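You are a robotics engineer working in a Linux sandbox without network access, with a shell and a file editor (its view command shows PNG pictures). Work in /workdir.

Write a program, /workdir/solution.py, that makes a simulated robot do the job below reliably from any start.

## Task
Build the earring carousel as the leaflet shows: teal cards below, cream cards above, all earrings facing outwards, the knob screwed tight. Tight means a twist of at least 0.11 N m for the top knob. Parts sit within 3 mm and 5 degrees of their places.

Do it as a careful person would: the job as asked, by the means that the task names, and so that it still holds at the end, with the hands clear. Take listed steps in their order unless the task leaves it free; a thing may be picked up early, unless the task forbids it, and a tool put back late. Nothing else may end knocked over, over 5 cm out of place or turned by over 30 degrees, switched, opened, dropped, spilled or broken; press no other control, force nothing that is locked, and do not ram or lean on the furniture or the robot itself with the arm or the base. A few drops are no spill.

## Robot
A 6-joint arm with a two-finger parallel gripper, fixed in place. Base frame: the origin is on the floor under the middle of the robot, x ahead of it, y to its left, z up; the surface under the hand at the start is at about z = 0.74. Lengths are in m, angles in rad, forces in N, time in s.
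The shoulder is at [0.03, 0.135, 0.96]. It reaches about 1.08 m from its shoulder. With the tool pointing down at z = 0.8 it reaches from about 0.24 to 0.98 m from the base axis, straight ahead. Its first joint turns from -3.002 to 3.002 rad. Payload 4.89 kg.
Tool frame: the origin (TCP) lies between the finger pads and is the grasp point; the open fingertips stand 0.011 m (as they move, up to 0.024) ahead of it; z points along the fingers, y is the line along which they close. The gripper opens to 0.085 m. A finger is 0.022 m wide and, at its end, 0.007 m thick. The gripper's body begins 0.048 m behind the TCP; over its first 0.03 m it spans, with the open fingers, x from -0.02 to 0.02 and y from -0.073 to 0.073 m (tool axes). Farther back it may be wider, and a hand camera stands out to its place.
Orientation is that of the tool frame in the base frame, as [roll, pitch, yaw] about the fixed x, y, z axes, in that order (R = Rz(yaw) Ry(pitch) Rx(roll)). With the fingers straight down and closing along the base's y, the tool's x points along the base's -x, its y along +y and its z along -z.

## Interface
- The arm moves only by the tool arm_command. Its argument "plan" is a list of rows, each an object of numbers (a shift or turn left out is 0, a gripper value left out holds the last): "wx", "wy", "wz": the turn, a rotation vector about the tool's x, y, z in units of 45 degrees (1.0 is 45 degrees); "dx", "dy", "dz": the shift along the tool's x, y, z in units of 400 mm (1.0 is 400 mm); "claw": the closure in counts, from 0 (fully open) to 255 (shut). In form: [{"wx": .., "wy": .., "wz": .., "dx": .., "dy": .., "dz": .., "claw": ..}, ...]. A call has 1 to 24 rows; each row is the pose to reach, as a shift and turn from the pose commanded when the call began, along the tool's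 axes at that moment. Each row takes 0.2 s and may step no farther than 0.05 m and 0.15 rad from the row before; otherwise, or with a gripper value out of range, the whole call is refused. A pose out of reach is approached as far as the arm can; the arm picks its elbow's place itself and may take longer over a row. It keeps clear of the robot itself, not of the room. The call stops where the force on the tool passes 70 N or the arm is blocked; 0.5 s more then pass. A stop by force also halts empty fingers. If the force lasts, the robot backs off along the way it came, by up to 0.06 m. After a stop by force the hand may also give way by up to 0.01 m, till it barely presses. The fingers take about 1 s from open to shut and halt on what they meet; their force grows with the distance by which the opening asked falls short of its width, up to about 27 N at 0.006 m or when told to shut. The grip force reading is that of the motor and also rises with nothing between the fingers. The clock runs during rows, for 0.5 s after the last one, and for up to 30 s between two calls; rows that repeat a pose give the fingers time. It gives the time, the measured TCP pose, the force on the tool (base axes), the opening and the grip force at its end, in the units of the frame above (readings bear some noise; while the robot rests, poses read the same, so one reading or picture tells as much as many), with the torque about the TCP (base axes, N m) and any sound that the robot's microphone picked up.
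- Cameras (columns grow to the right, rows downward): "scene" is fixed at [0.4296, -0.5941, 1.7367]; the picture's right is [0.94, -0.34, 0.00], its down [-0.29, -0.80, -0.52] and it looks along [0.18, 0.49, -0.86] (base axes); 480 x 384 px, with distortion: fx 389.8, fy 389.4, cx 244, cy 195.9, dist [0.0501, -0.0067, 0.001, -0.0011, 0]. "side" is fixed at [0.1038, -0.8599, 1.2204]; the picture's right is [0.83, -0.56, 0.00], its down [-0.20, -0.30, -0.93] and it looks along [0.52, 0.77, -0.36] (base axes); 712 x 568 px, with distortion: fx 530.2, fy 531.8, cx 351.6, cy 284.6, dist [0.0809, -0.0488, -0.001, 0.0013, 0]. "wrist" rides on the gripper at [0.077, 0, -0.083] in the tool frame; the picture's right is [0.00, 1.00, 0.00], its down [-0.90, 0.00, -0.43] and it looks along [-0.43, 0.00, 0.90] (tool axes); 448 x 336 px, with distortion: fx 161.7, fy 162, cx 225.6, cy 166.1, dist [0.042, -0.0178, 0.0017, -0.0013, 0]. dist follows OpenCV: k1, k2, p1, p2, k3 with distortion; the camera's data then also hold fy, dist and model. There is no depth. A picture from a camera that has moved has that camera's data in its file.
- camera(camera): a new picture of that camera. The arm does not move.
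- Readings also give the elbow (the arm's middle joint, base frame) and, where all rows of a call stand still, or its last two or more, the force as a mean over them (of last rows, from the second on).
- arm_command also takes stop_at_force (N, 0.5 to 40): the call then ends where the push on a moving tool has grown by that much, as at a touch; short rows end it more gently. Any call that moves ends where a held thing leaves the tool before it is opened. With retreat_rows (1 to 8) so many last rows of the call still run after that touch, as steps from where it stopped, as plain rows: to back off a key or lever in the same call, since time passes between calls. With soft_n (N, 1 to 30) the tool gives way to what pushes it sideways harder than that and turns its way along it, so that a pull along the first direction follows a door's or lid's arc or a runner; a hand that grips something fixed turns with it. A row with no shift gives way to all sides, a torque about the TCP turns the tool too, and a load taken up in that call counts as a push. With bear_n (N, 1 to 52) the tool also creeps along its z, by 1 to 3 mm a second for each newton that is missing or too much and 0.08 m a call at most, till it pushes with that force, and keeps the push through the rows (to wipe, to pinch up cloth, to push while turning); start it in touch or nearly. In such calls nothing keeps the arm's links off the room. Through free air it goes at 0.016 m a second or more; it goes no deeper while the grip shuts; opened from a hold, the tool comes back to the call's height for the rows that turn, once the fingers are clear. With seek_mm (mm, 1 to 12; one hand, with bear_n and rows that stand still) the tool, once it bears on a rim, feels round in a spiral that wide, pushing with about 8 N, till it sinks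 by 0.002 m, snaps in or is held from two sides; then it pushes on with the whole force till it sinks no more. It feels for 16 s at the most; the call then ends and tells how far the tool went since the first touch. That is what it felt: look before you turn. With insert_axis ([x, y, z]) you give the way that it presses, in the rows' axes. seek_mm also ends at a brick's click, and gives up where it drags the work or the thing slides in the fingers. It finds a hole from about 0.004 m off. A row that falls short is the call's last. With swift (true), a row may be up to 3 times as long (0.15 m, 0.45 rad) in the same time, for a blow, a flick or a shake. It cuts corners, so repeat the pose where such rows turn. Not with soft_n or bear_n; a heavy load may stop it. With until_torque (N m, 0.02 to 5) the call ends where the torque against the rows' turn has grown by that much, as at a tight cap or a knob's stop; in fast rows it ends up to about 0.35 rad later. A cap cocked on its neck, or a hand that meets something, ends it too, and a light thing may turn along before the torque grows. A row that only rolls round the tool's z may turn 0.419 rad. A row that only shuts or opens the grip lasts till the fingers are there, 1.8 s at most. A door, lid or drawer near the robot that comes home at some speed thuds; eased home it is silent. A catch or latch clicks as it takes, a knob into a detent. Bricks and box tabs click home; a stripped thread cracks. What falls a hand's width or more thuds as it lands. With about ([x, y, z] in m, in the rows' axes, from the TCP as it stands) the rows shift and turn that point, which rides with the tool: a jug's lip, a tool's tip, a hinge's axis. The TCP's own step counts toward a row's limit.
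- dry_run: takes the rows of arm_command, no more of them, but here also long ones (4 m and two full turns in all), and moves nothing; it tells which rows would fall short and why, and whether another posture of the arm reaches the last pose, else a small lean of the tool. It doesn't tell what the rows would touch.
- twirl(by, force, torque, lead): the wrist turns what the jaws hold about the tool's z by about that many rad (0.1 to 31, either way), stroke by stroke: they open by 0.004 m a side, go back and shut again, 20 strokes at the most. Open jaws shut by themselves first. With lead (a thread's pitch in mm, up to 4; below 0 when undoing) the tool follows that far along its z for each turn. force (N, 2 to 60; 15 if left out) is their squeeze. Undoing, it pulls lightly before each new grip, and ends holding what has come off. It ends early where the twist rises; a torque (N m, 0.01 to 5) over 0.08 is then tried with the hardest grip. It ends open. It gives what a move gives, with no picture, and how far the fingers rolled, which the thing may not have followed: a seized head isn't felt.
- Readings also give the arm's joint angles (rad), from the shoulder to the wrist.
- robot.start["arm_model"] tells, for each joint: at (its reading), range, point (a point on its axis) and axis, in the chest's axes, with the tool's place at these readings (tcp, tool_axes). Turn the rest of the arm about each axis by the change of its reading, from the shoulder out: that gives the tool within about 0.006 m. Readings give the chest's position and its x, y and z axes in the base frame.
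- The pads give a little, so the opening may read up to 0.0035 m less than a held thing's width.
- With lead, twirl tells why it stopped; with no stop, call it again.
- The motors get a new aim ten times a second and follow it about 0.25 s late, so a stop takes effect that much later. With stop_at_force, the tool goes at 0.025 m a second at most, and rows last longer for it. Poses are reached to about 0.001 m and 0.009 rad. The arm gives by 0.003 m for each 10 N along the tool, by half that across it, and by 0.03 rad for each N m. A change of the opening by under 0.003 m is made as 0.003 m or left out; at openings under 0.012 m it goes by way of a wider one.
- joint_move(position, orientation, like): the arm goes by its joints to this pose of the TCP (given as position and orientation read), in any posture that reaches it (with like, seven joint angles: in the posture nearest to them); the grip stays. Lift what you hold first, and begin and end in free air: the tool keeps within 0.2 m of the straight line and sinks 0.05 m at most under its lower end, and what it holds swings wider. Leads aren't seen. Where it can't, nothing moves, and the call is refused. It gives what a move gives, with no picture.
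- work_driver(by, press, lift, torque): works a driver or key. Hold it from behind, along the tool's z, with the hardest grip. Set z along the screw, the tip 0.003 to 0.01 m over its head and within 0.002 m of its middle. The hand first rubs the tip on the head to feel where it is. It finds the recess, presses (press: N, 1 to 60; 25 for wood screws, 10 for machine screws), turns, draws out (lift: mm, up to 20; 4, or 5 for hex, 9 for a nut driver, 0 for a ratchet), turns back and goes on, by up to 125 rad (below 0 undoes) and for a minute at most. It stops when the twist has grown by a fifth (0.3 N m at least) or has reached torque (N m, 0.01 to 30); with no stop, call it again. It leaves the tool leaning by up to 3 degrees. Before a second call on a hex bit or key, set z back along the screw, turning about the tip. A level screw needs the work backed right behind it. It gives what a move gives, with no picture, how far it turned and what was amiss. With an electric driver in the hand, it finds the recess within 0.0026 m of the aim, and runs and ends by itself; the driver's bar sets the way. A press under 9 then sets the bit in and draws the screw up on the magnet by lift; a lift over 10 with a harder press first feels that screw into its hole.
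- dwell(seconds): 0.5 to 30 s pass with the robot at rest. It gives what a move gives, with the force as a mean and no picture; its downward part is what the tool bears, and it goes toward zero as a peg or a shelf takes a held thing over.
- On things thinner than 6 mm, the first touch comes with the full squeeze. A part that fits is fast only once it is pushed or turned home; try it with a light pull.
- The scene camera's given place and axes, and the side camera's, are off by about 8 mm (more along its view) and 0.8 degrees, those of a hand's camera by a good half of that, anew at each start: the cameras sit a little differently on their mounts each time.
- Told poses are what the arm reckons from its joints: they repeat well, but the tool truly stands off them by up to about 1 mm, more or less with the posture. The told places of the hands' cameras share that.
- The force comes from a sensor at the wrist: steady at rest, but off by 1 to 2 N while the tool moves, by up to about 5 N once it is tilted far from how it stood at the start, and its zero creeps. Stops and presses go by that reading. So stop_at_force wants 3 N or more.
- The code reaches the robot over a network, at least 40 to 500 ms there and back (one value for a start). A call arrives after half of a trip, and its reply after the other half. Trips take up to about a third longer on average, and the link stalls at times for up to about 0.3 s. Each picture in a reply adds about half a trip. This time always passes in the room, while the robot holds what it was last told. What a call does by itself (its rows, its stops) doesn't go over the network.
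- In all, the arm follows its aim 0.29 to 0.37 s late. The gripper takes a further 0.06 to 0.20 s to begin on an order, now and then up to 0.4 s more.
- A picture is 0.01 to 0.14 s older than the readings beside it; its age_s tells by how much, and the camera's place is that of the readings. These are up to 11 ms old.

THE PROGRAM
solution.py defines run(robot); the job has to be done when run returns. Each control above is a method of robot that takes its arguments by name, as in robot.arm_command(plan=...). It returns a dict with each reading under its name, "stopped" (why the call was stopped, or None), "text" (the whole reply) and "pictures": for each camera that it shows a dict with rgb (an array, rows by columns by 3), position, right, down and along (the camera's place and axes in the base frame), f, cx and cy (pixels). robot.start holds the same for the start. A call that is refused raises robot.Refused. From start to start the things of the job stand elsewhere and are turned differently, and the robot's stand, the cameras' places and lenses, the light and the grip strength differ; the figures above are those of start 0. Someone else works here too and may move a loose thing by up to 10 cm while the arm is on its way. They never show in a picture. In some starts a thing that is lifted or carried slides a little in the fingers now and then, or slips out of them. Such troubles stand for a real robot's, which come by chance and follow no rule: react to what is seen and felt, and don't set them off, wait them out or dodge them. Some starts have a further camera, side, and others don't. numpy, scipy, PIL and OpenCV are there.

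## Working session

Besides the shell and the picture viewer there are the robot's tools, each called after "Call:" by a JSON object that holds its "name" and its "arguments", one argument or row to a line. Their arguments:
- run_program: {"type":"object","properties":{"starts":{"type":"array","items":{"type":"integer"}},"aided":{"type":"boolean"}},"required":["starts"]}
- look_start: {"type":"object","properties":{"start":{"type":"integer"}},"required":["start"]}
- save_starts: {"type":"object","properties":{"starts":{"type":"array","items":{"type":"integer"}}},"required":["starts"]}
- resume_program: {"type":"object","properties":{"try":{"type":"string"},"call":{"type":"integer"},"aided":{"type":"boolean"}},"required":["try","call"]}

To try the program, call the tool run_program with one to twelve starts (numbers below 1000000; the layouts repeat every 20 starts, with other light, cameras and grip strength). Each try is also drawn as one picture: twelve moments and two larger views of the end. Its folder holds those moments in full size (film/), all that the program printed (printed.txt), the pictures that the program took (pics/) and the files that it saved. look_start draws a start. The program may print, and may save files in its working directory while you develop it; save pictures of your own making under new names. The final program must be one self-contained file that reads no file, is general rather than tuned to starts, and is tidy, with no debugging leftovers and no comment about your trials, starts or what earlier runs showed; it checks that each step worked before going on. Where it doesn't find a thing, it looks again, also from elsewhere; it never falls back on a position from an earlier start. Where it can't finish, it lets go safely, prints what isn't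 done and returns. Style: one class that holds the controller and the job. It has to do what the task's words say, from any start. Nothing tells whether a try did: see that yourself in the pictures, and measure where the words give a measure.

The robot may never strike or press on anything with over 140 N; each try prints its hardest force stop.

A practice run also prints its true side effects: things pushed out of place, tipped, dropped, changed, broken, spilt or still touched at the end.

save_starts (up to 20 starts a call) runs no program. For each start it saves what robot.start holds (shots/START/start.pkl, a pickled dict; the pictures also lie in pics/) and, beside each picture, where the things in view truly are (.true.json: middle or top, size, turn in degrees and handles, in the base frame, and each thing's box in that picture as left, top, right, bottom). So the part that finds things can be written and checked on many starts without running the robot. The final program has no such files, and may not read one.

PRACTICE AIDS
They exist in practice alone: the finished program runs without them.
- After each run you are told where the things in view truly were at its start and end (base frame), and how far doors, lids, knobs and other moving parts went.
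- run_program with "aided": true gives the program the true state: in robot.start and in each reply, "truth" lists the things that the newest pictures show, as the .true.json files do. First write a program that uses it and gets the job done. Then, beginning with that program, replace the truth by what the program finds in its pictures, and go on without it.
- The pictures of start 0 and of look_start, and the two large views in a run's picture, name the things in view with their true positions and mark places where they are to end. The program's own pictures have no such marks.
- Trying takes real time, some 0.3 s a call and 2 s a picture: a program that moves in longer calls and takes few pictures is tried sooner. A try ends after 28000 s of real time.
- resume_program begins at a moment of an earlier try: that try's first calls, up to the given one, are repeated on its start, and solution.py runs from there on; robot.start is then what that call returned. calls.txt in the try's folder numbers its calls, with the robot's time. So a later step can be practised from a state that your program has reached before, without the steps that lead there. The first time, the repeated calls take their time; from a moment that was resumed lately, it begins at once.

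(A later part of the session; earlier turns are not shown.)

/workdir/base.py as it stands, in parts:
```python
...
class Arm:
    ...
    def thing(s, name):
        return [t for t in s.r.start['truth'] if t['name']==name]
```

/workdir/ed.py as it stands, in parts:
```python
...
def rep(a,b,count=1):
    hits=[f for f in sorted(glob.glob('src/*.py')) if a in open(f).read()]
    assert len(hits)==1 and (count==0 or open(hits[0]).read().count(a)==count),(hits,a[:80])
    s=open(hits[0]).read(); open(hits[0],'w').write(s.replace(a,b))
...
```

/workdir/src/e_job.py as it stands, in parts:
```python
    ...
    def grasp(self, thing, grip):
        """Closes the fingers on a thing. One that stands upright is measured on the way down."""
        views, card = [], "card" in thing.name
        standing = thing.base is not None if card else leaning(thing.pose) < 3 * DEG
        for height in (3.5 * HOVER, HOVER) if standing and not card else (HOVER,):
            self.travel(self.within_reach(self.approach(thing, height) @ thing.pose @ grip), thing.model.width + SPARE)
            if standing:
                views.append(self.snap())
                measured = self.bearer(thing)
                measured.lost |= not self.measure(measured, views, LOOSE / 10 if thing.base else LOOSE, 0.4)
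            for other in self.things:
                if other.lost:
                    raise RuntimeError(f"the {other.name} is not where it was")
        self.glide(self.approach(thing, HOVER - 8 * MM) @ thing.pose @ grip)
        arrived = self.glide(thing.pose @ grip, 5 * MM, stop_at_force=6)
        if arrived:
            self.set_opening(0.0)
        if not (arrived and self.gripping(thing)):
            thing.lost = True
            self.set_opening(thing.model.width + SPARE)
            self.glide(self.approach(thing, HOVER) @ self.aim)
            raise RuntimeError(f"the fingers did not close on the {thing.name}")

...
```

```bash
cd /workdir && tail -c +29001 src/e_job.py; cat mk.sh mkexp.py dev_wrap.py
```

```text
cat src/*.py > final.py; python3 mkexp.py "$@"; python3 -m py_compile solution.py; python3 -m pyflakes final.py 2>/dev/null
# usage: mk.sh "dict(drops={'card':1},steps=2)" run:view:skip[:s]   (":s" = from scratch, not resumed)
import sys,pickle,zlib,base64,numpy as np
exp=eval(sys.argv[1]) if len(sys.argv)>1 else {}
states=[]
for a in sys.argv[2:]:
    p=a.split(':'); L=pickle.load(open(f'runs/{p[0]}/log.pkl','rb')); V=L['views']
    n=int(p[0].split('start')[1])
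    st0=pickle.load(open(f'shots/{n if n<20 else n%20}/start.pkl','rb'))
    scratch=len(p)>3
    k=int(p[1]) if p[1] else next(k for k,v in enumerate(V) if v['tag'] in('pick','grasp'))
    e={a:b for a,b in V[k].items() if a not in('pic','truth')}
    e['start']={'pictures':{'wrist':st0['pictures']['wrist']},'arm_model':st0['arm_model'],'chest position':st0['chest position']}
    e['maps']=tuple(m if m.dtype==bool else m.astype(np.float16).astype(np.float32) for m in L['maps']); e['resume']=not scratch
    e['at']=st0['position'] if scratch else e['tool'][:3,3]; e['skip']=int(p[2]) if p[2] else e['step']
    print(a,'view',k,'call',e['n'],'skip',e['skip']); states.append(e)
exp['states']=states
open('solution.py','w').write(open('final.py').read()+'\nimport pickle,zlib,base64\nEXP=pickle.loads(zlib.decompress(base64.b64decode(%r)))\n'%base64.b64encode(zlib.compress(pickle.dumps(exp)))+open('dev_wrap.py').read())


# ---- development wrapper
import pickle, time, traceback, builtins
TN={'foot':'carousel foot','ring':'bearing ring','spacer':'spacer tube','knob':'top knob','rack':'card rack','teal card':'earring card','cream card':'earring card','other card':'earring card'}
np.set_printoptions(precision=1,suppress=True,linewidth=200)
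class Dev(CarouselBuilder):
    def __init__(s,robot):
        s.st=None; s.skip=0; s.rng=np.random.default_rng(int(abs(robot.start['position'][0])*1e4)+EXP.get('seed',0)); s.cut=None; s.dropped={}
        if EXP.get('states'):
            s.st=st=min(EXP['states'],key=lambda e:np.linalg.norm(np.subtract(e['at'],robot.start['position'])))
            super().__init__(SimpleNamespace(start={**st['start'],**{k:v for k,v in robot.start.items() if k not in('pictures','arm_model','chest position')}}))
            s.things=[make(n,p,b) for n,p,b in st['things']]
            for k,t in enumerate(s.things):
                t.base=None if t.base is None else s.things[t.base]; t.face=np.full((24*32,3),np.nan)
                t.done=bool(t.base) and 'tier' in t.base.name
                if 'extra' in st: t.lost,t.done,t.face=st['extra'][k]
            s.held=None if st['held'] is None else s.things[st['held']]; s.in_hand=st['in_hand']; s.mount=st['mount']; s.table=st['table']
            if st['resume']: s.aim=st['aim']; s.opening=st['opening']
            s.maps=st['maps']; s.free_table,s.clutter_gap,s.clutter_top=s.maps; s.map_edge([]); s.edge=st.get("edge",s.edge); s.skip=st['skip']
            v=pinhole(st['start']['pictures']['wrist']); v.usable=v.valid; s.last_view=v
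        else: super().__init__(robot)
        s.views=[]; s.f=open('log.txt','w'); s.truth=robot.start.get('truth',[]); s.calls=[]; s.states=[]
        class P:
            Refused=robot.Refused; start=robot.start
            def __getattr__(p,n):
                def call(**k):
                    if n=='arm_command' and s.cut is not None:
                        cut,s.cut=s.cut,None; plan=k['plan']; j=int(cut*len(plan)); plan=(plan+plan[-1:]*2)[:min(j+3,24)]
                        plan=[dict(r,claw=round(255*(1-(s.held.model.width+0.012)/0.085))) if i>=j else r for i,r in enumerate(plan)]
                        s.log('   INJECT',s.held.name,'row',j,'of',len(k['plan'])); robot.arm_command(plan=plan); s.n+=1
                        r=dict(robot.arm_command(plan=[dict(claw=255)]*3)); r['stopped']='stopped in row 0: the held thing left the tool'
                    else: r=getattr(robot,n)(**k)
                    s.truth=r.get('truth',s.truth)
                    if n=='camera': s.pic={a:b for a,b in r['pictures'][k['camera']].items()}
                    else:
                        s.calls.append((n,{a:b for a,b in k.items() if a!='plan'},{a:b for a,b in r.items() if a not in('text','pictures','arm_model')}))
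                        if n=='arm_command' and (r['stopped'] or r.get('sound') or 'bear_n' in k): s.log('   STOP',list(k.values())[1:],str(r['stopped'])[11:52],r['position'],r['ft_force'],r['width'],r.get('sound',''))
                        if n not in('arm_command','twirl'): s.log('  ',n,{a:b for a,b in k.items() if a!='plan'},{a:(b[:60] if a=='stopped' and b and n=='arm_command' else b) for a,b in r.items() if a not in('text','pictures','arm_model','truth','chest axes','chest position','elbow','joint angles','clock','orientation',"joints allow a turn about the tool's z of")})
                    s.n+=1
                    if n=='twirl': s.log('   TEXT',r['stopped'],r['fingers rolled'],r.get('sound',''),[(a['name'][:5],a['centre'],a['yaw'],a.get('tilt')) for a in s.truth if a['name'] in('top knob','small tier','large tier','carousel foot')])
                    if n!='camera' and 'truth' in r: s.watch(r)
                    return r
                return call
        s.n=0; s.was=None; s.robot=P()
    def log(s,*a): builtins.print(f"[{s.n} {s.reading['clock']:.0f}s]",*a,file=s.f,flush=True)
    def err(s,t,pose=None):
        pose=t.pose if pose is None else pose
        c=apply(pose,[0,0,t.model.height/2]); m=[a for a in s.truth if a['name']==TN.get(t.name,t.name)]
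        if not m: return ''
        a=min(m,key=lambda a:np.linalg.norm(np.array(a['centre'])-c))
        return f"err {(c-a['centre'])*1e3} yaw {wrap(heading(pose)-a['yaw']*DEG,QUARTER)/DEG if 'tier' in t.name or 'card' in t.name else 0:.1f} tilt {a.get('tilt')}"
    def watch(s,r):
        T=shift(*r['position'])@turn(*Rotation.from_euler('xyz',r['orientation']).as_rotvec())
        if s.held:
            t=s.held; m=[a for a in s.truth if a['name']==TN.get(t.name,t.name)]
            if m:
                c=apply(T@s.in_hand,[0,0,t.model.height/2]); a=min(m,key=lambda a:np.linalg.norm(np.array(a['centre'])-c))
                d=np.r_[apply(inverse(T),a['centre'])*1e3,a.get('tilt',0)]
                if s.was is None: s.was=d; s.t0=r['clock']
                elif np.abs(d-s.was)[:3].max()>1.6 or abs(d-s.was)[3]>2.5:
                    s.log('   SLIDE',t.name,'world',T[:3,:3]@(d-s.was)[:3],'tilt',s.was[3],'->',d[3],'at',a['centre'],'after',round(r['clock']-s.t0,1),'w',r['width']); s.was=d
        else: s.was=None
    def state(s): return dict(things=[(t.name,t.pose,next((k for k,o in enumerate(s.things) if o is t.base),None)) for t in s.things],held=next((k for k,o in enumerate(s.things) if o is s.held),None),in_hand=s.in_hand,mount=s.mount,table=s.table,gains=s.gains,extra=[(t.lost,t.done,t.face) for t in s.things],step=getattr(s,'step',0),edge=s.edge,aim=s.aim,opening=s.opening,n=s.n)
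    def snap(s):
        v=super().snap(); v.k=len(s.views); L=[t.name for t in s.things if t.lost]; L and L!=getattr(s,'L0',0) and s.log('  LOST',L,'v',v.k); s.L0=L; s.views.append(dict(pic=s.pic,tool=v.tool,width=s.reading['width'],truth=s.truth,tag=traceback.extract_stack()[-2].name,**s.state())); return v
    def fit(s,group,views,spread,reaches,pivot=None):
        r=super().fit(group,views,spread,reaches,pivot); s.lastfit=r; s.pivot=group[0].pose if pivot is None else pivot; return r
    def fitstr(s): return f"{s.lastfit[1]:.0f}/{s.lastfit[2]:.0f} move {step_between(s.pivot,s.lastfit[0]@s.pivot)*[1e3,1e3,1e3,57.3,57.3,57.3]}"
    def measure(s,thing,views,*a,**k):
        r=super().measure(thing,views,*a,**k); s.log('  measure',thing.name,'v',[v.k for v in views],r,s.fitstr(),s.err(thing)); return r
    def check_hold(s,view):
        h=s.in_hand; b=s.fit([s.held],[view],np.zeros(6),(2,))[1]; r=super().check_hold(view); s.log('  hold','CHANGED' if not np.allclose(h,s.in_hand) else 'kept',b,s.held.name,'v',view.k,s.fitstr(),s.err(s.held)); return r
    def rise(s,*a,**k):
        if s.held and s.was is None: s.watch(s.reading)
        return super().rise(*a,**k)
    def check_seated(s,thing):
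        r=super().check_seated(thing); s.log('  seated',thing.name,s.fitstr(),s.err(thing)); return r
    def spot(s,thing,views):
        r=super().spot(thing,views); s.log('  spot',thing.name,round(r[0],2),s.err(thing,r[1])); return r
    def calibrate(s,views):
        r=super().calibrate(views); s.log('  calib',round(r,2),step_between(CAMERA_MOUNT,s.mount)*1e3,round(s.table,4)); return r
    def survey(s):
        super().survey(); s.log('found',[t.name[0] for t in s.things if 'card' in t.name]); s.maps=(s.free_table,s.clutter_gap.astype(np.float32),s.clutter_top.astype(np.float32))
        for t in s.things[:8]: s.log('   ',t.name,s.err(t))
    def pick(s,thing,grip):
        P=thing.pose@grip; s.log('PICK',thing.name,'tilt',round(np.degrees(np.arcsin(-P[2,0]))),'gyaw',round(np.degrees(heading(grip@DOWN)),1),'roll',round(s.links(P).roll,1),'span',round(s.links(P).span,2),'gaps',s.gaps(P,thing.model.width+SPARE,s.obstacles(thing))*1e3)
        r=super().pick(thing,grip); s.log('  picked w',s.reading['width'],s.err(thing,s.tool()@s.in_hand)); return r
    def enter(s,carrier,seat,*a,**k):
        goal=carrier.pose@seat; P=s.holding_at(goal); s.log('  ENTER roll',round(s.links(P).roll,1),'gaps',s.gaps(P,s.release_opening(s.held),s.obstacles(s.held))*1e3,'held',s.err(s.held,s.tool()@s.in_hand))
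        r=super().enter(carrier,seat,*a,**k); s.log('  entered',step_between(carrier.pose@seat,r)[:2]*1e3,'h',round(s.held_height(r)*1e3,1),'F',s.reading['ft_force']); return r
    def persist(s,name,step):
        s.step=getattr(s,'step',-1)+1
        if s.step<s.skip or s.step>=s.skip+EXP.get('steps',99): return True
        s.log('STEP',s.step,name); r=super().persist(name,step)
        if not r and EXP.get('go on') and s.step:
            for t in s.things:
                if t.lost or 'card' in t.name and not t.base: t.lost=False; t.done=True
            return True
        return r
    def hover_over(s,carrier,seat,height):
        p=EXP.get('drops',{}).get('card' if 'card' in s.held.name else s.held.name,0)
        if not s.dropped.get(s.step) and s.rng.random()<p: s.cut=s.rng.uniform(*EXP.get('when',(0,1)))
        s.dropped[s.step]=True
        return super().hover_over(carrier,seat,height)
    def pstr(s,t): return f"at {(middle(t)-[0,0,s.table])*1e3} lean {leaning(t.pose)/DEG:.0f} x_up {t.pose[2,0]:.2f} top {np.arctan2(*t.pose[1::-1,2])/DEG:.0f} base {t.base and t.base.name} {s.err(t)}"
    def search(s,thing,views):
        t=time.process_time(); r=super().search(thing,views); s.log('  search',thing.name,[v.k for v in views],round(r,2),s.pstr(thing),'cpu',round(time.process_time()-t,1)); return r
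    def locate(s,thing):
        super().locate(thing); s.log('  LOCATED',thing.name,s.pstr(thing))
    def read_card(s,card):
        r=super().read_card(card); s.log('  read',r,'pattern',round(pattern(card.face),2)); return r
    def drag(s,card,poses,spots):
        r=super().drag(card,poses,spots); s.log('  DRAG',r,len(poses),s.pstr(card)); return r
    def let_go(s,pose,base):
        s.log('  let go at',round(s.held_height(pose)*1e3,1),'F',s.reading['ft_force']); super().let_go(pose,base)
def run(robot):
    B=Dev(robot); t=time.time()
    globals()['print']=lambda *a:(B.log('PRINT',*a),builtins.print(*a))
    try: exec(EXP.get('code','B.build()'),{**globals(),'B':B})
    except BaseException: B.log(traceback.format_exc()); builtins.print(traceback.format_exc()[-300:])
    B.log('real',round(time.time()-t),'cpu',round(time.process_time()),'pics',len(B.views))
    pickle.dump(dict(views=B.views,calls=B.calls,maps=getattr(B,'maps',None),end=B.state()),open('log.pkl','wb'))
```

```bash
cd /workdir && sh mk.sh "dict(steps=2)" 017_start10:3:3 && ls runs | tail -5; sed -n 125,165p src/b_vision.py | head -0; cat an.py show.py | head -60
```

```text
017_start10:3:3 view 3 call 16 skip 3
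import sys,glob,re
for run in sys.argv[1:]:
  for d in sorted(glob.glob(f'runs/{run}*'),key=lambda d:int(d.split('start')[1])):
    print('==',d[5:])
    try: L=open(d+'/log.txt').read().split('\n')
    except: continue
    print('  landings',[sum(f'STOP [{f}]' in l for l in L) for f in (3,4,8)])
    for l in L:
        if l.startswith(' ') or 'Error' in l and not l.startswith('['): continue
        if re.search('SLIDE|PRINT|STOP|TEXT|real|False|Error|Exit|LOST',l) and not re.search(r'STOP \[(10|4|5|3|8)\]|measure foot.*False',l): print(re.sub(r'\s+',' ',l)[:210])
exec(open('off.py').read())
# usage: show.py scale cols run:k[:x0,y0,w,h] ...
sc=float(sys.argv[1]); cols=int(sys.argv[2]); ims=[]; cache={}
for a in sys.argv[3:]:
    p=a.split(':'); 
    if p[0] not in cache: cache[p[0]]=restore(p[0])
    B=cache[p[0]]; k=int(p[1].rstrip('r')); setstate(B,B.L['views'][k]); v=view(B,k)
    im=draw(B,v,scale=sc) if not p[1].endswith('r') else cv2.resize(np.clip(v.rgb,0,255).astype(np.uint8),None,fx=sc,fy=sc,interpolation=cv2.INTER_CUBIC)
    if len(p)>2: x,y,w,h=(int(int(q)*sc) for q in p[2].split(',')); im=im[y:y+h,x:x+w].copy()
    cv2.putText(im,a[:3]+a[9:].split(':')[0]+':'+p[1],(3,14),0,0.5,(255,255,0),1); ims.append(im)
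montage(ims,cols,'v/a.png')
```

Call:
{"name": "resume_program", "arguments": {
  "try": "017_start10",
  "call": 78,
  "aided": true
}}

```text
start 10: the program ran to its end; ended at 341 s after 65 calls; force stops 0; side effects: none; picture: runs/019_start10/film.png
truly, at the start (base frame, m): carousel foot middle [0.607, 0.173, 0.842], turned -102.0 degrees; bearing ring middle [0.756, 0.241, 0.745], turned 83.0 degrees; spacer tube middle [0.913, 0.557, 0.767], turned -125.0 degrees; large tier middle [0.487, 0.422, 0.76], turned -96.0 degrees; earring card middle [0.736, 0.631, 0.782], turned -90.0 degrees; earring card middle [0.736, 0.427, 0.782], turned -90.0 degrees; earring card middle [0.773, 0.076, 0.782], turned -84.0 degrees; earring card middle [0.78, 0.009, 0.782], turned -84.0 degrees; small tier middle [0.64, -0.018, 0.775], turned -117.0 degrees; earring card middle [0.736, 0.563, 0.782], turned -90.0 degrees; earring card middle [0.737, 0.359, 0.782], turned -90.0 degrees; earring card middle [0.766, 0.144, 0.782], turned -84.0 degrees; earring card middle [0.793, -0.127, 0.782], turned -84.0 degrees; top knob middle [0.52, -0.115, 0.749], turned -161.0 degrees; card rack middle [0.782, 0.009, 0.751], turned -84.0 degrees; earring card middle [0.786, -0.059, 0.782], turned -84.0 degrees
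truly, at the end (base frame, m): carousel foot middle [0.607, 0.173, 0.842], turned -102.0 degrees; spacer tube middle [0.913, 0.557, 0.767], turned -125.0 degrees; large tier middle [0.607, 0.172, 0.786], turned -110.0 degrees; earring card middle [0.549, 0.192, 0.806], turned -110.0 degrees; earring card middle [0.626, 0.227, 0.806], turned 160.0 degrees; earring card middle [0.773, 0.076, 0.782], turned -84.0 degrees; earring card middle [0.78, 0.009, 0.782], turned -84.0 degrees; small tier middle [0.64, -0.018, 0.775], turned -117.0 degrees; earring card middle [0.736, 0.563, 0.782], turned -90.0 degrees; earring card middle [0.736, 0.359, 0.782], turned -90.0 degrees; earring card middle [0.766, 0.144, 0.782], turned -84.0 degrees; earring card middle [0.793, -0.127, 0.782], turned -84.0 degrees; top knob middle [0.52, -0.115, 0.749], turned -161.0 degrees; earring card middle [0.736, 0.495, 0.782], turned -90.0 degrees; card rack middle [0.738, 0.495, 0.751], turned -90.0 degrees; card rack middle [0.782, 0.009, 0.751], turned -84.0 degrees
The carousel is built.
```

```bash
cd /workdir && sed 's/  */ /g' runs/019_start10/log.txt | cut -c1-220
```

```text
[0 194s] STEP 3 teal card 1
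[2 197s] LOST ['teal card'] v 0
[2 197s] search teal card [0] 0.9 at [581.3 526.6 1. ] lean 90 x_up 1.00 top -8 base None err [ 0.3 1.6 -1.3] yaw -3.6 tilt 90 cpu 0.9
[4 202s] search teal card [0, 1] 0.94 at [580.8 525.5 1. ] lean 90 x_up 1.00 top -8 base None err [-0.2 0.5 -1.3] yaw -33.6 tilt 90 cpu 1.4
[4 202s] LOCATED teal card at [580.8 525.5 1. ] lean 90 x_up -1.00 top 172 base None err [-0.2 0.5 -1.3] yaw -12.0 tilt 90
[5 211s] STOP [3] row 8: the force on the tool changed by a [0.5814, 0.5258, 0.7682] [-0.7, -1.4, 1.1] 0.0165 
[6 213s] STOP [8.0] [0.4597, 0.5851, 0.768] [2.1, -2.1, 6.7] 0.0165 
[7 218s] STOP [8.0] [0.333, 0.6489, 0.768] [2.7, -2.5, 7.4] 0.0165 
[8 224s] STOP [8.0] [0.2857, 0.6748, 0.7681] [0.1, 0.6, 7.2] 0.0165 
[10 229s] DRAG True 60 at [285. 674. 1.] lean 90 x_up -1.00 top -180 base None err [-16. 5. -1.3] yaw -8.5 tilt 90
[12 232s] measure teal card v [2] False 36/80 move [-0. 6. 0.3 3.3 0. 0. ] err [-16. 5. -1.3] yaw -8.5 tilt 90
[14 235s] LOST ['teal card'] v 3
[14 235s] search teal card [3] 0.9 at [302.3 670.2 1. ] lean 90 x_up 1.00 top -4 base None err [ 1.3 1.2 -1.3] yaw -19.8 tilt 90 cpu 0.8
[16 239s] search teal card [3, 4] 0.9 at [301.1 668.9 1. ] lean 90 x_up 1.00 top -4 base None err [ 0.1 -0.1 -1.3] yaw 31.4 tilt 90 cpu 1.4
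[16 239s] LOCATED teal card at [301.1 668.9 1. ] lean 90 x_up -1.00 top 176 base None err [ 0.1 -0.1 -1.3] yaw 44.6 tilt 90
[17 243s] STOP [3] row 8: the force on the tool changed by a [0.3133, 0.6686, 0.7682] [-0.1, -1.5, 0.7] 0.0165 
[18 246s] STOP [8.0] [0.2464, 0.6743, 0.7678] [1.8, 0.8, 7.2] 0.0165 
[19 252s] STOP [8.0] [0.2426, 0.6751, 0.7676] [0.0, 0.1, 7.5] 0.0165 
[21 256s] DRAG True 27 at [230. 674. 1.] lean 90 x_up -1.00 top -180 base None err [-11. 3. -1.3] yaw -43.8 tilt 90
[23 258s] measure teal card v [5] False 38/80 move [0. 3.3 0.1 2.4 0. 0. ] err [-11. 3. -1.3] yaw -43.8 tilt 90
[25 260s] LOST ['teal card'] v 6
[25 260s] search teal card [6] 0.9 at [241.9 672.4 1. ] lean 90 x_up 1.00 top -2 base None err [ 0.9 1.4 -1.3] yaw 32.7 tilt 90 cpu 0.8
[27 266s] search teal card [6, 7] 0.87 at [241.3 670.6 1. ] lean 90 x_up 1.00 top 178 base None err [ 0.3 -0.4 -1.3] yaw 7.5 tilt 90 cpu 1.1
[27 266s] LOCATED teal card at [241.3 670.6 1. ] lean 90 x_up -1.00 top 178 base None err [ 0.3 -0.4 -1.3] yaw 14.8 tilt 90
[28 269s] STOP [3] row 8: the force on the tool changed by a [0.2537, 0.6705, 0.768] [-0.4, -1.3, 1.2] 0.0158 
[29 272s] STOP [8.0] [0.2428, 0.6746, 0.768] [0.9, -2.9, 8.0] 0.0158 
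[31 276s] DRAG True 7 at [230. 674. 1.] lean 90 x_up -1.00 top -180 base None err [-1. -1. -1.3] yaw 15.0 tilt 90
[33 278s] measure teal card v [8] True 78/78 move [ 0. -1. -0.7 0.4 0. -0. ] err [-0.3 0.2 -1.3] yaw 14.6 tilt 90
[33 278s] PICK teal card tilt 0 gyaw -90.0 roll -1.6 span 0.59 gaps [20. 20. 20. 20. 9.3 20. ]
[38 289s] picked w 0.002 err [-0.7 0.4 0.8] yaw -37.8 tilt 90
[38 289s] ENTER roll -1.4 gaps [20. 14.1 20. 20. 20. 20. ] held err [-0.7 0.4 0.8] yaw -37.8 tilt 90
[39 289s] SLIDE teal card world [-0.4 -0.4 -0.1] tilt 91.0 -> 22.0 at [0.448, 0.329, 0.834] after 7.9 w 0.002
[40 295s] SLIDE teal card world [ 0.4 -0.2 0.4] tilt 22.0 -> 0.0 at [0.551, 0.192, 0.834] after 10.5 w 0.002
[41 298s] measure large tier v [9] True 305/365 move [-0.9 -0.2 0. 0. 0. 0.3] err [-0.5 0.9 -0.3] yaw -0.5 tilt 0
[43 302s] entered [0.9 0.2] h 5.8 F [0.1, -0.8, 1.4]
[44 303s] let go at 0.3 F [0.9, -0.7, 2.6]
[48 310s] measure foot v [10] True 133/179 move [ 0.1 -0.1 0. 0. 0. -0.4] err [-0.5 -0.4 -0.8] yaw 0.0 tilt 0
[48 310s] seated teal card 37/38 move [ 0.1 0.7 -0.2 0.2 1. 0.2] err [ 2. 0.4 -0.3] yaw 0.0 tilt 2
[48 310s] read True pattern 0.38
[48 310s] STEP 4 teal card 2
[50 313s] measure rack v [11] True 65/65 move [-0.3 -0.8 0. 0. 0. -0. ] err [-0.5 0.1 0.2] yaw 0.0 tilt 0
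[50 313s] seated teal card 39/39 move [ 0.1 -0.2 -0.3 -0.1 1.1 -0. ] err [ 1.8 0.1 -0.3] yaw 0.2 tilt 1
[50 313s] read True pattern 0.37
[50 313s] PICK teal card tilt 40 gyaw -90.0 roll -1.3 span 0.62 gaps [20. 18.6 20. 20. 20. 20. ]
[52 317s] measure rack v [12] True 78/78 move [ 0.5 0.1 0. 0. 0. -0. ] err [-1. -0. 0.2] yaw 0.0 tilt 0
[56 324s] picked w 0.002 err [ 0.7 -0.2 -0.4] yaw 0.2 tilt 0
[56 324s] ENTER roll 0.6 gaps [20. 14.1 20. 20. 20. 20. ] held err [ 0.7 -0.2 -0.4] yaw 0.2 tilt 0
[58 329s] measure large tier v [13] True 182/246 move [-0. 0.3 0. 0. 0. 0.1] err [-0.5 0.9 -0.3] yaw 0.2 tilt 0
[60 333s] entered [0.3 0. ] h 5.7 F [-1.2, -1.7, 1.3]
[61 334s] let go at 0.3 F [-1.6, -2.7, 0.7]
[65 341s] measure foot v [14] True 122/166 move [0.5 0.1 0. 0. 0. 0.1] err [ 0. -0.2 -0.8] yaw 0.0 tilt 0
[65 341s] seated teal card 39/39 move [-0.2 0.2 0.5 0.1 -2.2 0. ] err [ 0.6 0.4 -0.3] yaw 0.2 tilt 3
[65 341s] read True pattern 0.37
[65 341s] PRINT The carousel is built.
[65 341s] real 178 cpu 24 pics 15
```

View /workdir/runs/019_start10/film.png

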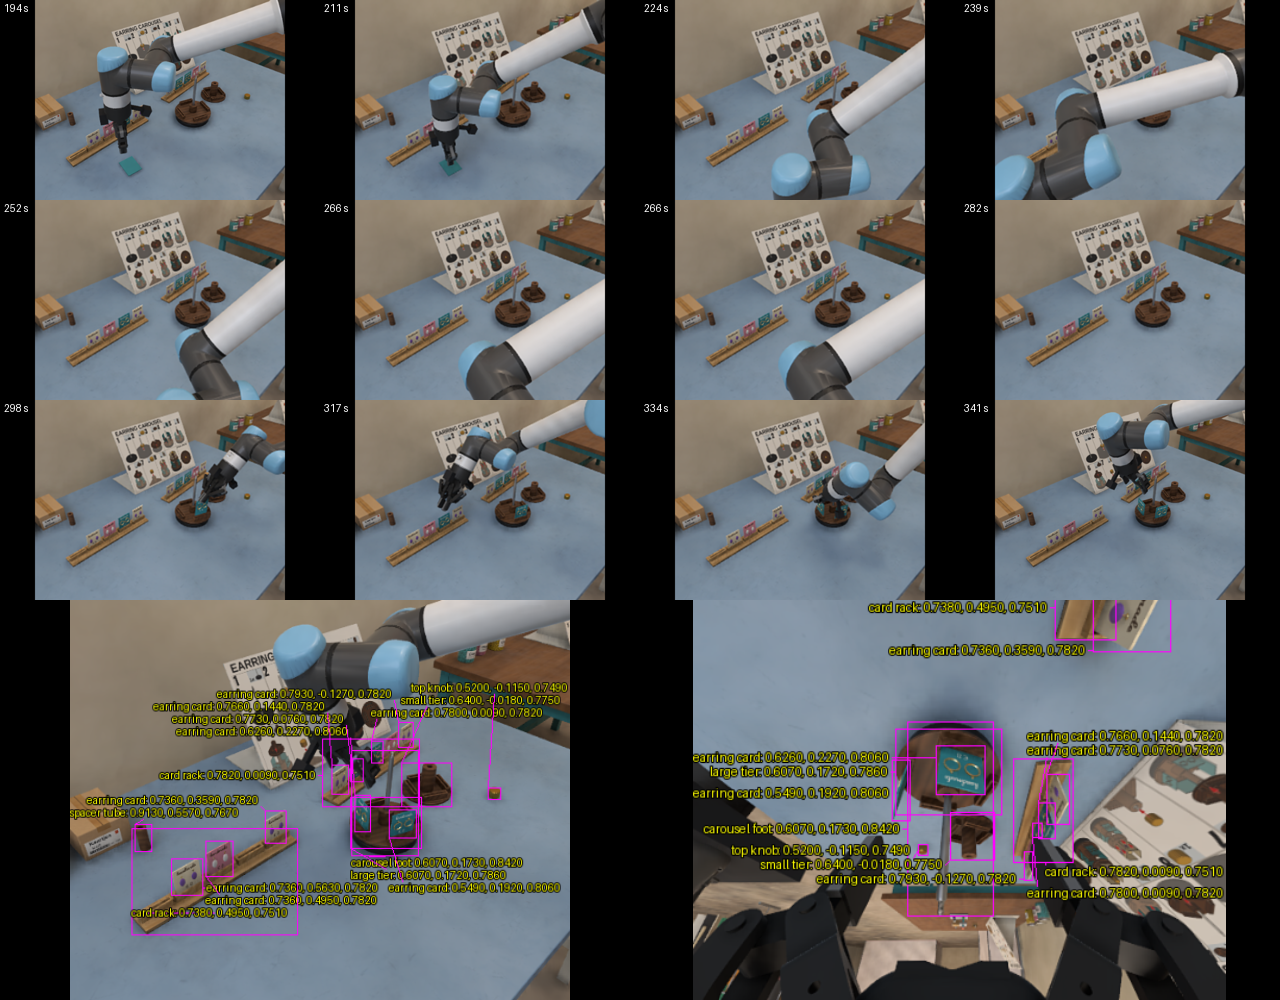

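```bash
cd /workdir && cat ed.py && python3 - <<'E'
exec(open('ed.py').read())
rep('''        views, card = [], "card" in thing.name
        standing =''','''        if grip is None:
            raise RuntimeError(f"there is no clear way to take the {thing.name}")
        views, card = [], "card" in thing.name
        standing =''')
E
sh mk.sh "dict()"; grep -n "grip is None" src/*.py
```

```text
import glob
def rep(a,b,count=1):
    hits=[f for f in sorted(glob.glob('src/*.py')) if a in open(f).read()]
    assert len(hits)==1 and (count==0 or open(hits[0]).read().count(a)==count),(hits,a[:80])
    s=open(hits[0]).read(); open(hits[0],'w').write(s.replace(a,b))
def fn(name,new,indent='    '):
    """replace a whole def"""
    import re
    for f in sorted(glob.glob('src/*.py')):
        s=open(f).read()
        m=re.search(r'^%sdef %s\(.*?(?=^\n(?:\n|%s(?:def |# ---|@))|\Z)'%(indent,name,indent),s,re.S|re.M)
        if m:
            open(f,'w').write(s[:m.start()]+new.lstrip('\n')+s[m.end():]); return
    raise KeyError(name)
src/e_job.py:58:        if grip is None:
```

Call:
{"name": "run_program", "arguments": {
  "starts": [0,2,4,6,7,8,9,11],
  "aided": true
}}

```text
start 0: the program ran to its end; ended at 319 s after 125 calls; force stops 0; side effects: none; picture: runs/020_start0/film.png
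truly, at the start (base frame, m): carousel foot middle [0.538, -0.06, 0.842], turned 79.0 degrees; bearing ring middle [0.797, 0.428, 0.745], turned 68.0 degrees; spacer tube middle [0.786, 0.105, 0.767], turned -164.0 degrees; large tier middle [0.469, 0.152, 0.76], turned -132.0 degrees; earring card middle [0.718, 0.209, 0.782], turned -94.0 degrees; earring card middle [0.705, 0.005, 0.782], turned -94.0 degrees; earring card middle [0.807, -0.246, 0.782], turned -87.0 degrees; earring card middle [0.81, -0.313, 0.782], turned -87.0 degrees; small tier middle [0.49, -0.281, 0.775], turned -128.0 degrees; earring card middle [0.713, 0.141, 0.782], turned -94.0 degrees; earring card middle [0.7, -0.063, 0.782], turned -94.0 degrees; earring card middle [0.803, -0.178, 0.782], turned -87.0 degrees; earring card middle [0.817, -0.449, 0.782], turned -87.0 degrees; top knob middle [0.694, -0.358, 0.749], turned 153.0 degrees; earring card middle [0.709, 0.073, 0.782], turned -94.0 degrees; card rack middle [0.711, 0.073, 0.751], turned -94.0 degrees
truly, at the end (base frame, m): carousel foot middle [0.538, -0.06, 0.842], turned 79.0 degrees; bearing ring middle [0.538, -0.06, 0.761], turned -26.0 degrees; spacer tube middle [0.786, 0.105, 0.767], turned -164.0 degrees; large tier middle [0.538, -0.059, 0.786], turned -138.0 degrees; earring card middle [0.718, 0.209, 0.782], turned -94.0 degrees; earring card middle [0.705, 0.005, 0.782], turned -94.0 degrees; earring card middle [0.807, -0.246, 0.782], turned -87.0 degrees; earring card middle [0.322, 0.142, 0.742], turned -82.0 degrees; small tier middle [0.49, -0.281, 0.775], turned -128.0 degrees; earring card middle [0.713, 0.141, 0.782], turned -94.0 degrees; earring card middle [0.7, -0.063, 0.782], turned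 -94.0 degrees; earring card middle [0.803, -0.178, 0.782], turned -87.0 degrees; earring card middle [0.817, -0.449, 0.782], turned -87.0 degrees; top knob middle [0.694, -0.358, 0.749], turned 153.0 degrees
Setback at teal card 1: the arm stopped in row 5: the held thing left the tool; the commanded pose is now the measured one.
Setback at teal card 1: the arm did not get where it was sent.
Setback at teal card 1: the arm did not get where it was sent.
Setback at teal card 1: the arm did not get where it was sent.
Setback at teal card 1: the arm did not get where it was sent.
Setback at teal card 1: the arm did not get where it was sent.
Setback at teal card 1: the arm did not get where it was sent.
Setback at teal card 1: the arm did not get where it was sent.
Setback at clearing the hand: the arm did not get where it was sent.
Setback at clearing the hand: the arm did not get where it was sent.
Setback at clearing the hand: the arm did not get where it was sent.
Setback at clearing the hand: the arm did not get where it was sent.
Setback at clearing the hand: the arm did not get where it was sent.
Setback at clearing the hand: the arm did not get where it was sent.
Setback at clearing the hand: the arm did not get where it was sent.
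Setback at clearing the hand: the arm did not get where it was sent.
Not done: teal card 1, teal card 2, teal card 3, teal card 4, the spacer, the small tier, the knob, cream card 1, cream card 2, cream card 3, cream card 4

start 2: the program ran to its end; ended at 782 s after 309 calls; force stops 0; side effects: none; picture: runs/020_start2/film.png
truly, at the start (base frame, m): carousel foot middle [0.647, -0.149, 0.842], turned 2.0 degrees; bearing ring middle [0.723, 0.202, 0.745], turned 168.0 degrees; spacer tube middle [0.861, 0.309, 0.767], turned -126.0 degrees; large tier middle [0.653, 0.041, 0.76], turned -77.0 degrees; earring card middle [0.846, 0.191, 0.782], turned -90.0 degrees; earring card middle [0.847, -0.013, 0.782], turned -90.0 degrees; earring card middle [0.863, -0.262, 0.782], turned -89.0 degrees; earring card middle [0.864, -0.33, 0.782], turned -89.0 degrees; small tier middle [0.7, -0.381, 0.775], turned -73.0 degrees; earring card middle [0.846, 0.123, 0.782], turned -90.0 degrees; earring card middle [0.848, -0.081, 0.782], turned -90.0 degrees; earring card middle [0.861, -0.194, 0.782], turned -89.0 degrees; earring card middle [0.867, -0.466, 0.782], turned -89.0 degrees; top knob middle [0.682, -0.49, 0.749], turned 146.0 degrees
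truly, at the end (base frame, m): carousel foot middle [0.647, -0.149, 0.842], turned 2.0 degrees; bearing ring middle [0.647, -0.148, 0.761], turned 158.0 degrees; spacer tube middle [0.648, -0.149, 0.834], turned -115.0 degrees; large tier middle [0.647, -0.149, 0.786], turned -69.0 degrees; earring card middle [0.627, -0.092, 0.806], turned -159.0 degrees; earring card middle [0.704, -0.127, 0.806], turned 111.0 degrees; earring card middle [0.669, -0.205, 0.806], turned 21.0 degrees; earring card middle [0.591, -0.171, 0.806], turned -69.0 degrees; small tier middle [0.647, -0.149, 0.896], turned -71.0 degrees; earring card middle [0.635, -0.109, 0.901], turned -161.0 degrees; earring card middle [0.687, -0.136, 0.901], turned 109.0 degrees; earring card middle [0.662, -0.189, 0.901], turned 19.0 degrees; earring card middle [0.607, -0.164, 0.901], turned -71.0 degrees; top knob middle [0.647, -0.149, 0.941], turned 156.0 degrees; earring card middle [0.846, 0.055, 0.782], turned -90.0 degrees; card rack middle [0.848, 0.055, 0.751], turned -90.0 degrees
The carousel is built.

start 4: the program ran to its end; ended at 428 s after 176 calls; force stops 1, the hardest at 70 N; side effects: none; picture: runs/020_start4/film.png
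truly, at the start (base frame, m): carousel foot middle [0.591, -0.166, 0.842], turned -94.0 degrees; bearing ring middle [0.609, 0.195, 0.745], turned 50.0 degrees; spacer tube middle [0.55, 0.229, 0.767], turned -92.0 degrees; large tier middle [0.591, 0.057, 0.76], turned 89.0 degrees; earring card middle [0.754, 0.245, 0.782], turned -78.0 degrees; earring card middle [0.797, 0.046, 0.782], turned -78.0 degrees; earring card middle [0.752, -0.28, 0.782], turned -86.0 degrees; earring card middle [0.756, -0.348, 0.782], turned -86.0 degrees; small tier middle [0.54, -0.413, 0.775], turned 1.0 degrees; earring card middle [0.768, 0.179, 0.782], turned -78.0 degrees; earring card middle [0.811, -0.021, 0.782], turned -78.0 degrees; earring card middle [0.747, -0.213, 0.782], turned -86.0 degrees; earring card middle [0.766, -0.484, 0.782], turned -86.0 degrees; top knob middle [0.743, -0.62, 0.749], turned 9.0 degrees
truly, at the end (base frame, m): carousel foot middle [0.591, -0.166, 0.842], turned -94.0 degrees; bearing ring middle [0.59, -0.166, 0.761], turned 23.0 degrees; spacer tube middle [0.55, 0.229, 0.767], turned -92.0 degrees; large tier middle [0.591, -0.166, 0.786], turned 68.0 degrees; earring card middle [0.754, 0.245, 0.782], turned -78.0 degrees; earring card middle [0.797, 0.046, 0.782], turned -78.0 degrees; earring card middle [0.281, -0.524, 0.742], turned -93.0 degrees; earring card middle [0.535, -0.144, 0.806], turned -112.0 degrees; small tier middle [0.54, -0.413, 0.775], turned 1.0 degrees; earring card middle [0.768, 0.179, 0.782], turned -78.0 degrees; earring card middle [0.811, -0.021, 0.782], turned -78.0 degrees; earring card middle [0.746, -0.213, 0.782], turned -86.0 degrees; earring card middle [0.766, -0.484, 0.782], turned -86.0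 degrees; top knob middle [0.743, -0.62, 0.749], turned 9.0 degrees
Setback at the ring: the arm stopped in row 5: the held thing left the tool; the commanded pose is now the measured one.
Setback at the ring: the ring is not where it was.
Setback at teal card 2: the arm stopped in row 10: the held thing left the tool; the commanded pose is now the measured one.
Setback at teal card 2: the arm stopped in row 3: the force on the tool passed its limit at 70 N (the readings are from after the stop); the commanded pose is now the measured one.
Setback at teal card 2: there is no clear way to take the teal card.
Setback at teal card 2: there is no clear way to take the teal card.
Setback at teal card 2: there is no clear way to take the teal card.
Setback at teal card 2: there is no clear way to take the teal card.
Setback at teal card 2: there is no clear way to take the teal card.
Setback at teal card 2: there is no clear way to take the teal card.
Not done: teal card 2, teal card 3, teal card 4, the spacer, the small tier, the knob, cream card 1, cream card 2, cream card 3, cream card 4

start 6: the program ran to its end; ended at 235 s after 80 calls; force stops 0; side effects: none; picture: runs/020_start6/film.png
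truly, at the start (base frame, m): carousel foot middle [0.585, -0.198, 0.842], turned -90.0 degrees; bearing ring middle [0.86, -0.101, 0.745], turned -102.0 degrees; spacer tube middle [0.666, -0.052, 0.767], turned -161.0 degrees; large tier middle [0.518, -0.015, 0.76], turned -93.0 degrees; earring card middle [0.724, 0.147, 0.782], turned -84.0 degrees; earring card middle [0.747, -0.056, 0.782], turned -84.0 degrees; earring card middle [0.727, -0.364, 0.782], turned -90.0 degrees; earring card middle [0.727, -0.432, 0.782], turned -90.0 degrees; small tier middle [0.619, -0.365, 0.775], turned -176.0 degrees; earring card middle [0.731, 0.079, 0.782], turned -84.0 degrees; earring card middle [0.754, -0.123, 0.782], turned -84.0 degrees; earring card middle [0.728, -0.296, 0.782], turned -90.0 degrees; earring card middle [0.727, -0.568, 0.782], turned -90.0 degrees; top knob middle [0.433, -0.296, 0.749], turned 113.0 degrees; earring card middle [0.739, 0.012, 0.782], turned -84.0 degrees; card rack middle [0.741, 0.012, 0.751], turned -84.0 degrees
truly, at the end (base frame, m): carousel foot middle [0.585, -0.198, 0.842], turned -90.0 degrees; bearing ring middle [0.585, -0.198, 0.761], turned -110.0 degrees; spacer tube middle [0.666, -0.052, 0.767], turned -161.0 degrees; large tier middle [0.584, -0.197, 0.786], turned -87.0 degrees; earring card middle [0.724, 0.147, 0.782], turned -84.0 degrees; earring card middle [0.747, -0.056, 0.782], turned -84.0 degrees; earring card middle [0.727, -0.364, 0.782], turned -90.0 degrees; earring card middle [0.727, -0.432, 0.782], turned -90.0 degrees; small tier middle [0.619, -0.365, 0.775], turned -176.0 degrees; earring card middle [0.731, 0.079, 0.782], turned -84.0 degrees; earring card middle [0.754, -0.123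, 0.782], turned -84.0 degrees; earring card middle [0.728, -0.296, 0.782], turned -90.0 degrees; earring card middle [0.727, -0.568, 0.782], turned -90.0 degrees; top knob middle [0.433, -0.296, 0.749], turned 113.0 degrees
Setback at teal card 1: there is no clear view of the knob.
Setback at teal card 1: there is no clear view of the knob.
Setback at teal card 1: there is no clear view of the knob.
Setback at teal card 1: there is no clear view of the knob.
Setback at teal card 1: there is no clear view of the knob.
Setback at teal card 1: there is no clear view of the knob.
Setback at teal card 1: there is no clear view of the knob.
Setback at teal card 1: there is no clear view of the knob.
Not done: teal card 1, teal card 2, teal card 3, teal card 4, the spacer, the small tier, the knob, cream card 1, cream card 2, cream card 3, cream card 4

start 7: the program ran to its end; ended at 1749 s after 699 calls; force stops 1, the hardest at 70 N; side effects: none; picture: runs/020_start7/film.png
truly, at the start (base frame, m): carousel foot middle [0.448, -0.451, 0.842], turned -22.0 degrees; bearing ring middle [0.634, -0.566, 0.745], turned -15.0 degrees; spacer tube middle [0.526, -0.125, 0.767], turned 50.0 degrees; large tier middle [0.599, -0.327, 0.76], turned 135.0 degrees; earring card middle [0.909, -0.282, 0.782], turned -137.0 degrees; earring card middle [0.759, -0.42, 0.782], turned -137.0 degrees; earring card middle [0.375, -0.733, 0.782], turned -136.0 degrees; earring card middle [0.326, -0.78, 0.782], turned -136.0 degrees; small tier middle [0.242, -0.567, 0.775], turned -41.0 degrees; earring card middle [0.859, -0.328, 0.782], turned -137.0 degrees; earring card middle [0.709, -0.466, 0.782], turned -137.0 degrees; earring card middle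 [0.424, -0.685, 0.782], turned -136.0 degrees; earring card middle [0.229, -0.875, 0.782], turned -136.0 degrees; top knob middle [0.234, -0.961, 0.749], turned -102.0 degrees; earring card middle [0.809, -0.374, 0.782], turned -137.0 degrees; card rack middle [0.81, -0.375, 0.751], turned -137.0 degrees
truly, at the end (base frame, m): carousel foot middle [0.448, -0.451, 0.842], turned -22.0 degrees; bearing ring middle [0.448, -0.451, 0.761], turned -1.0 degrees; spacer tube middle [0.526, -0.125, 0.767], turned 50.0 degrees; large tier middle [0.448, -0.451, 0.786], turned 134.0 degrees; earring card middle [0.405, -0.408, 0.806], turned -136.0 degrees; earring card middle [0.612, 0.067, 0.742], turned 78.0 degrees; earring card middle [0.375, -0.733, 0.782], turned -136.0 degrees; earring card middle [0.326, -0.78, 0.782], turned -136.0 degrees; small tier middle [0.242, -0.567, 0.775], turned -41.0 degrees; earring card middle [0.859, -0.328, 0.782], turned -137.0 degrees; earring card middle [0.709, -0.466, 0.782], turned -137.0 degrees; earring card middle [0.424, -0.685, 0.782], turned -136.0 degrees; earring card middle [0.229, -0.875, 0.782], turned -136.0 degrees; top knob middle [0.234, -0.961, 0.749], turned -102.0 degrees
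Setback at teal card 2: the teal card does not go in.
Setback at teal card 2: the arm stopped in row 4: the force on the tool passed its limit at 70 N (the readings are from after the stop); the commanded pose is now the measured one.
Setback at teal card 2: there is no clear way to take the teal card.
Setback at teal card 2: there is no clear way to take the teal card.
Setback at teal card 2: there is no clear way to take the teal card.
Setback at teal card 2: there is no clear way to take the teal card.
Setback at teal card 2: there is no clear way to take the teal card.
Setback at teal card 2: there is no clear way to take the teal card.
Not done: teal card 2, teal card 3, teal card 4, the spacer, the small tier, the knob, cream card 1, cream card 2, cream card 3, cream card 4

start 8: the program ran to its end; ended at 423 s after 180 calls; force stops 0; side effects: none; picture: runs/020_start8/film.png
truly, at the start (base frame, m): carousel foot middle [0.64, -0.178, 0.842], turned 119.0 degrees; bearing ring middle [0.758, 0.367, 0.745], turned 171.0 degrees; spacer tube middle [0.776, 0.04, 0.767], turned -51.0 degrees; large tier middle [0.646, 0.202, 0.76], turned 46.0 degrees; earring card middle [0.891, 0.217, 0.782], turned -97.0 degrees; earring card middle [0.864, 0.015, 0.782], turned -97.0 degrees; earring card middle [0.873, -0.331, 0.782], turned -104.0 degrees; earring card middle [0.857, -0.397, 0.782], turned -104.0 degrees; small tier middle [0.686, -0.381, 0.775], turned 51.0 degrees; earring card middle [0.882, 0.15, 0.782], turned -97.0 degrees; earring card middle [0.856, -0.053, 0.782], turned -97.0 degrees; earring card middle [0.889, -0.265, 0.782], turned -104.0 degrees; earring card middle [0.824, -0.529, 0.782], turned -104.0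 degrees; top knob middle [0.793, -0.146, 0.749], turned -80.0 degrees
truly, at the end (base frame, m): carousel foot middle [0.64, -0.178, 0.842], turned 119.0 degrees; bearing ring middle [0.64, -0.179, 0.761], turned 180.0 degrees; spacer tube middle [0.776, 0.04, 0.767], turned -51.0 degrees; large tier middle [0.64, -0.178, 0.786], turned 46.0 degrees; earring card middle [0.682, -0.136, 0.806], turned 136.0 degrees; earring card middle [0.916, -0.071, 0.744], turned -79.0 degrees; earring card middle [0.597, -0.136, 0.806], turned -134.0 degrees; earring card middle [0.598, -0.222, 0.806], turned -44.0 degrees; small tier middle [0.686, -0.381, 0.775], turned 51.0 degrees; earring card middle [0.882, 0.15, 0.782], turned -97.0 degrees; earring card middle [0.856, -0.053, 0.782], turned -97.0 degrees; earring card middle [0.889, -0.265, 0.782], turned -104.0 degrees; earring card middle [0.824, -0.529, 0.782], turned -104.0 degrees; top knob middle [0.793, -0.146, 0.749], turned -80.0 degrees; earring card middle [0.873, 0.082, 0.782], turned -97.0 degrees; card rack middle [0.875, 0.082, 0.751], turned -97.0 degrees
Setback at teal card 4: the arm stopped in row 10: the held thing left the tool; the commanded pose is now the measured one.
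Setback at teal card 4: there is no clear way to take the teal card.
Setback at teal card 4: there is no clear way to take the teal card.
Setback at teal card 4: there is no clear way to take the teal card.
Setback at teal card 4: there is no clear way to take the teal card.
Setback at teal card 4: there is no clear way to take the teal card.
Setback at teal card 4: there is no clear way to take the teal card.
Setback at teal card 4: there is no clear way to take the teal card.
Not done: teal card 4, the spacer, the small tier, the knob, cream card 1, cream card 2, cream card 3, cream card 4

start 9: the program ran to its end; ended at 875 s after 273 calls; force stops 0; side effects: none; picture: runs/020_start9/film.png
truly, at the start (base frame, m): carousel foot middle [0.607, -0.035, 0.842], turned -56.0 degrees; bearing ring middle [0.887, 0.292, 0.745], turned -19.0 degrees; spacer tube middle [0.562, 0.434, 0.767], turned -1.0 degrees; large tier middle [0.646, 0.164, 0.76], turned -97.0 degrees; earring card middle [0.893, 0.216, 0.782], turned -86.0 degrees; earring card middle [0.908, 0.013, 0.782], turned -86.0 degrees; earring card middle [0.766, -0.274, 0.782], turned -93.0 degrees; earring card middle [0.762, -0.342, 0.782], turned -93.0 degrees; small tier middle [0.613, -0.237, 0.775], turned -68.0 degrees; earring card middle [0.898, 0.149, 0.782], turned -86.0 degrees; earring card middle [0.913, -0.055, 0.782], turned -86.0 degrees; earring card middle [0.769, -0.206, 0.782], turned -93.0 degrees; earring card middle [0.756, -0.478, 0.782], turned -93.0 degrees; top knob middle [0.86, -0.406, 0.749], turned 13.0 degrees
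truly, at the end (base frame, m): carousel foot middle [0.607, -0.035, 0.842], turned -56.0 degrees; bearing ring middle [0.607, -0.035, 0.761], turned -24.0 degrees; spacer tube middle [0.607, -0.035, 0.834], turned -2.0 degrees; large tier middle [0.607, -0.035, 0.786], turned -114.0 degrees; earring card middle [0.551, -0.011, 0.806], turned -114.0 degrees; earring card middle [0.662, -0.06, 0.806], turned 66.0 degrees; earring card middle [0.582, -0.091, 0.806], turned -24.0 degrees; earring card middle [0.632, 0.02, 0.806], turned 156.0 degrees; small tier middle [0.607, -0.035, 0.896], turned -115.0 degrees; earring card middle [0.588, -0.074, 0.901], turned -25.0 degrees; earring card middle [0.568, -0.018, 0.901], turned -115.0 degrees; earring card middle [0.624, 0.003, 0.901], turned 155.0 degrees; earring card middle [0.645, -0.053, 0.901], turned 65.0 degrees; top knob middle [0.607, -0.035, 0.941], turned 10.0 degrees; earring card middle [0.903, 0.081, 0.782], turned -86.0 degrees; card rack middle [0.905, 0.081, 0.751], turned -86.0 degrees
The carousel is built.

start 11: the program ran to its end; ended at 824 s after 295 calls; force stops 0; side effects: none; picture: runs/020_start11/film.png
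truly, at the start (base frame, m): carousel foot middle [0.532, -0.056, 0.842], turned 172.0 degrees; bearing ring middle [0.886, 0.09, 0.745], turned 169.0 degrees; spacer tube middle [0.885, 0.333, 0.767], turned 95.0 degrees; large tier middle [0.509, 0.149, 0.76], turned 127.0 degrees; earring card middle [0.717, 0.298, 0.782], turned -93.0 degrees; earring card middle [0.708, 0.094, 0.782], turned -93.0 degrees; earring card middle [0.692, -0.143, 0.782], turned -81.0 degrees; earring card middle [0.703, -0.211, 0.782], turned -81.0 degrees; small tier middle [0.493, -0.291, 0.775], turned 84.0 degrees; earring card middle [0.714, 0.23, 0.782], turned -93.0 degrees; earring card middle [0.705, 0.026, 0.782], turned -93.0 degrees; earring card middle [0.681, -0.076, 0.782], turned -81.0 degrees; earring card middle [0.725, -0.345, 0.782], turned -81.0 degrees; top knob middle [0.58, -0.431, 0.749], turned -57.0 degrees; earring card middle [0.711, 0.162, 0.782], turned -93.0 degrees; card rack middle [0.713, 0.162, 0.751], turned -93.0 degrees
truly, at the end (base frame, m): carousel foot middle [0.532, -0.056, 0.842], turned 172.0 degrees; bearing ring middle [0.532, -0.056, 0.761], turned 115.0 degrees; spacer tube middle [0.531, -0.056, 0.834], turned 92.0 degrees; large tier middle [0.531, -0.056, 0.786], turned 115.0 degrees; earring card middle [0.586, -0.03, 0.806], turned 115.0 degrees; earring card middle [0.506, -0.001, 0.806], turned -155.0 degrees; earring card middle [0.556, -0.111, 0.806], turned 25.0 degrees; earring card middle [0.476, -0.081, 0.806], turned -65.0 degrees; small tier middle [0.532, -0.056, 0.896], turned 115.0 degrees; earring card middle [0.493, -0.074, 0.901], turned -65.0 degrees; earring card middle [0.57, -0.039, 0.901], turned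 115.0 degrees; earring card middle [0.68, -0.076, 0.782], turned -81.0 degrees; earring card middle [0.55, -0.095, 0.901], turned 25.0 degrees; top knob middle [0.532, -0.056, 0.941], turned -48.0 degrees
Setback at the small tier: the arm stopped in row 6: the held thing left the tool; the commanded pose is now the measured one.
Setback at cream card 4: the arm stopped in row 4: the held thing left the tool; the commanded pose is now the measured one.
Setback at cream card 4: there is no clear view of the cream card.
Setback at cream card 4: there is no clear view of the cream card.
Setback at cream card 4: there is no clear view of the cream card.
Setback at cream card 4: there is no clear view of the cream card.
Setback at cream card 4: there is no clear view of the cream card.
Setback at cream card 4: there is no clear view of the cream card.
Setback at cream card 4: there is no clear view of the cream card.
Not done: cream card 4
```

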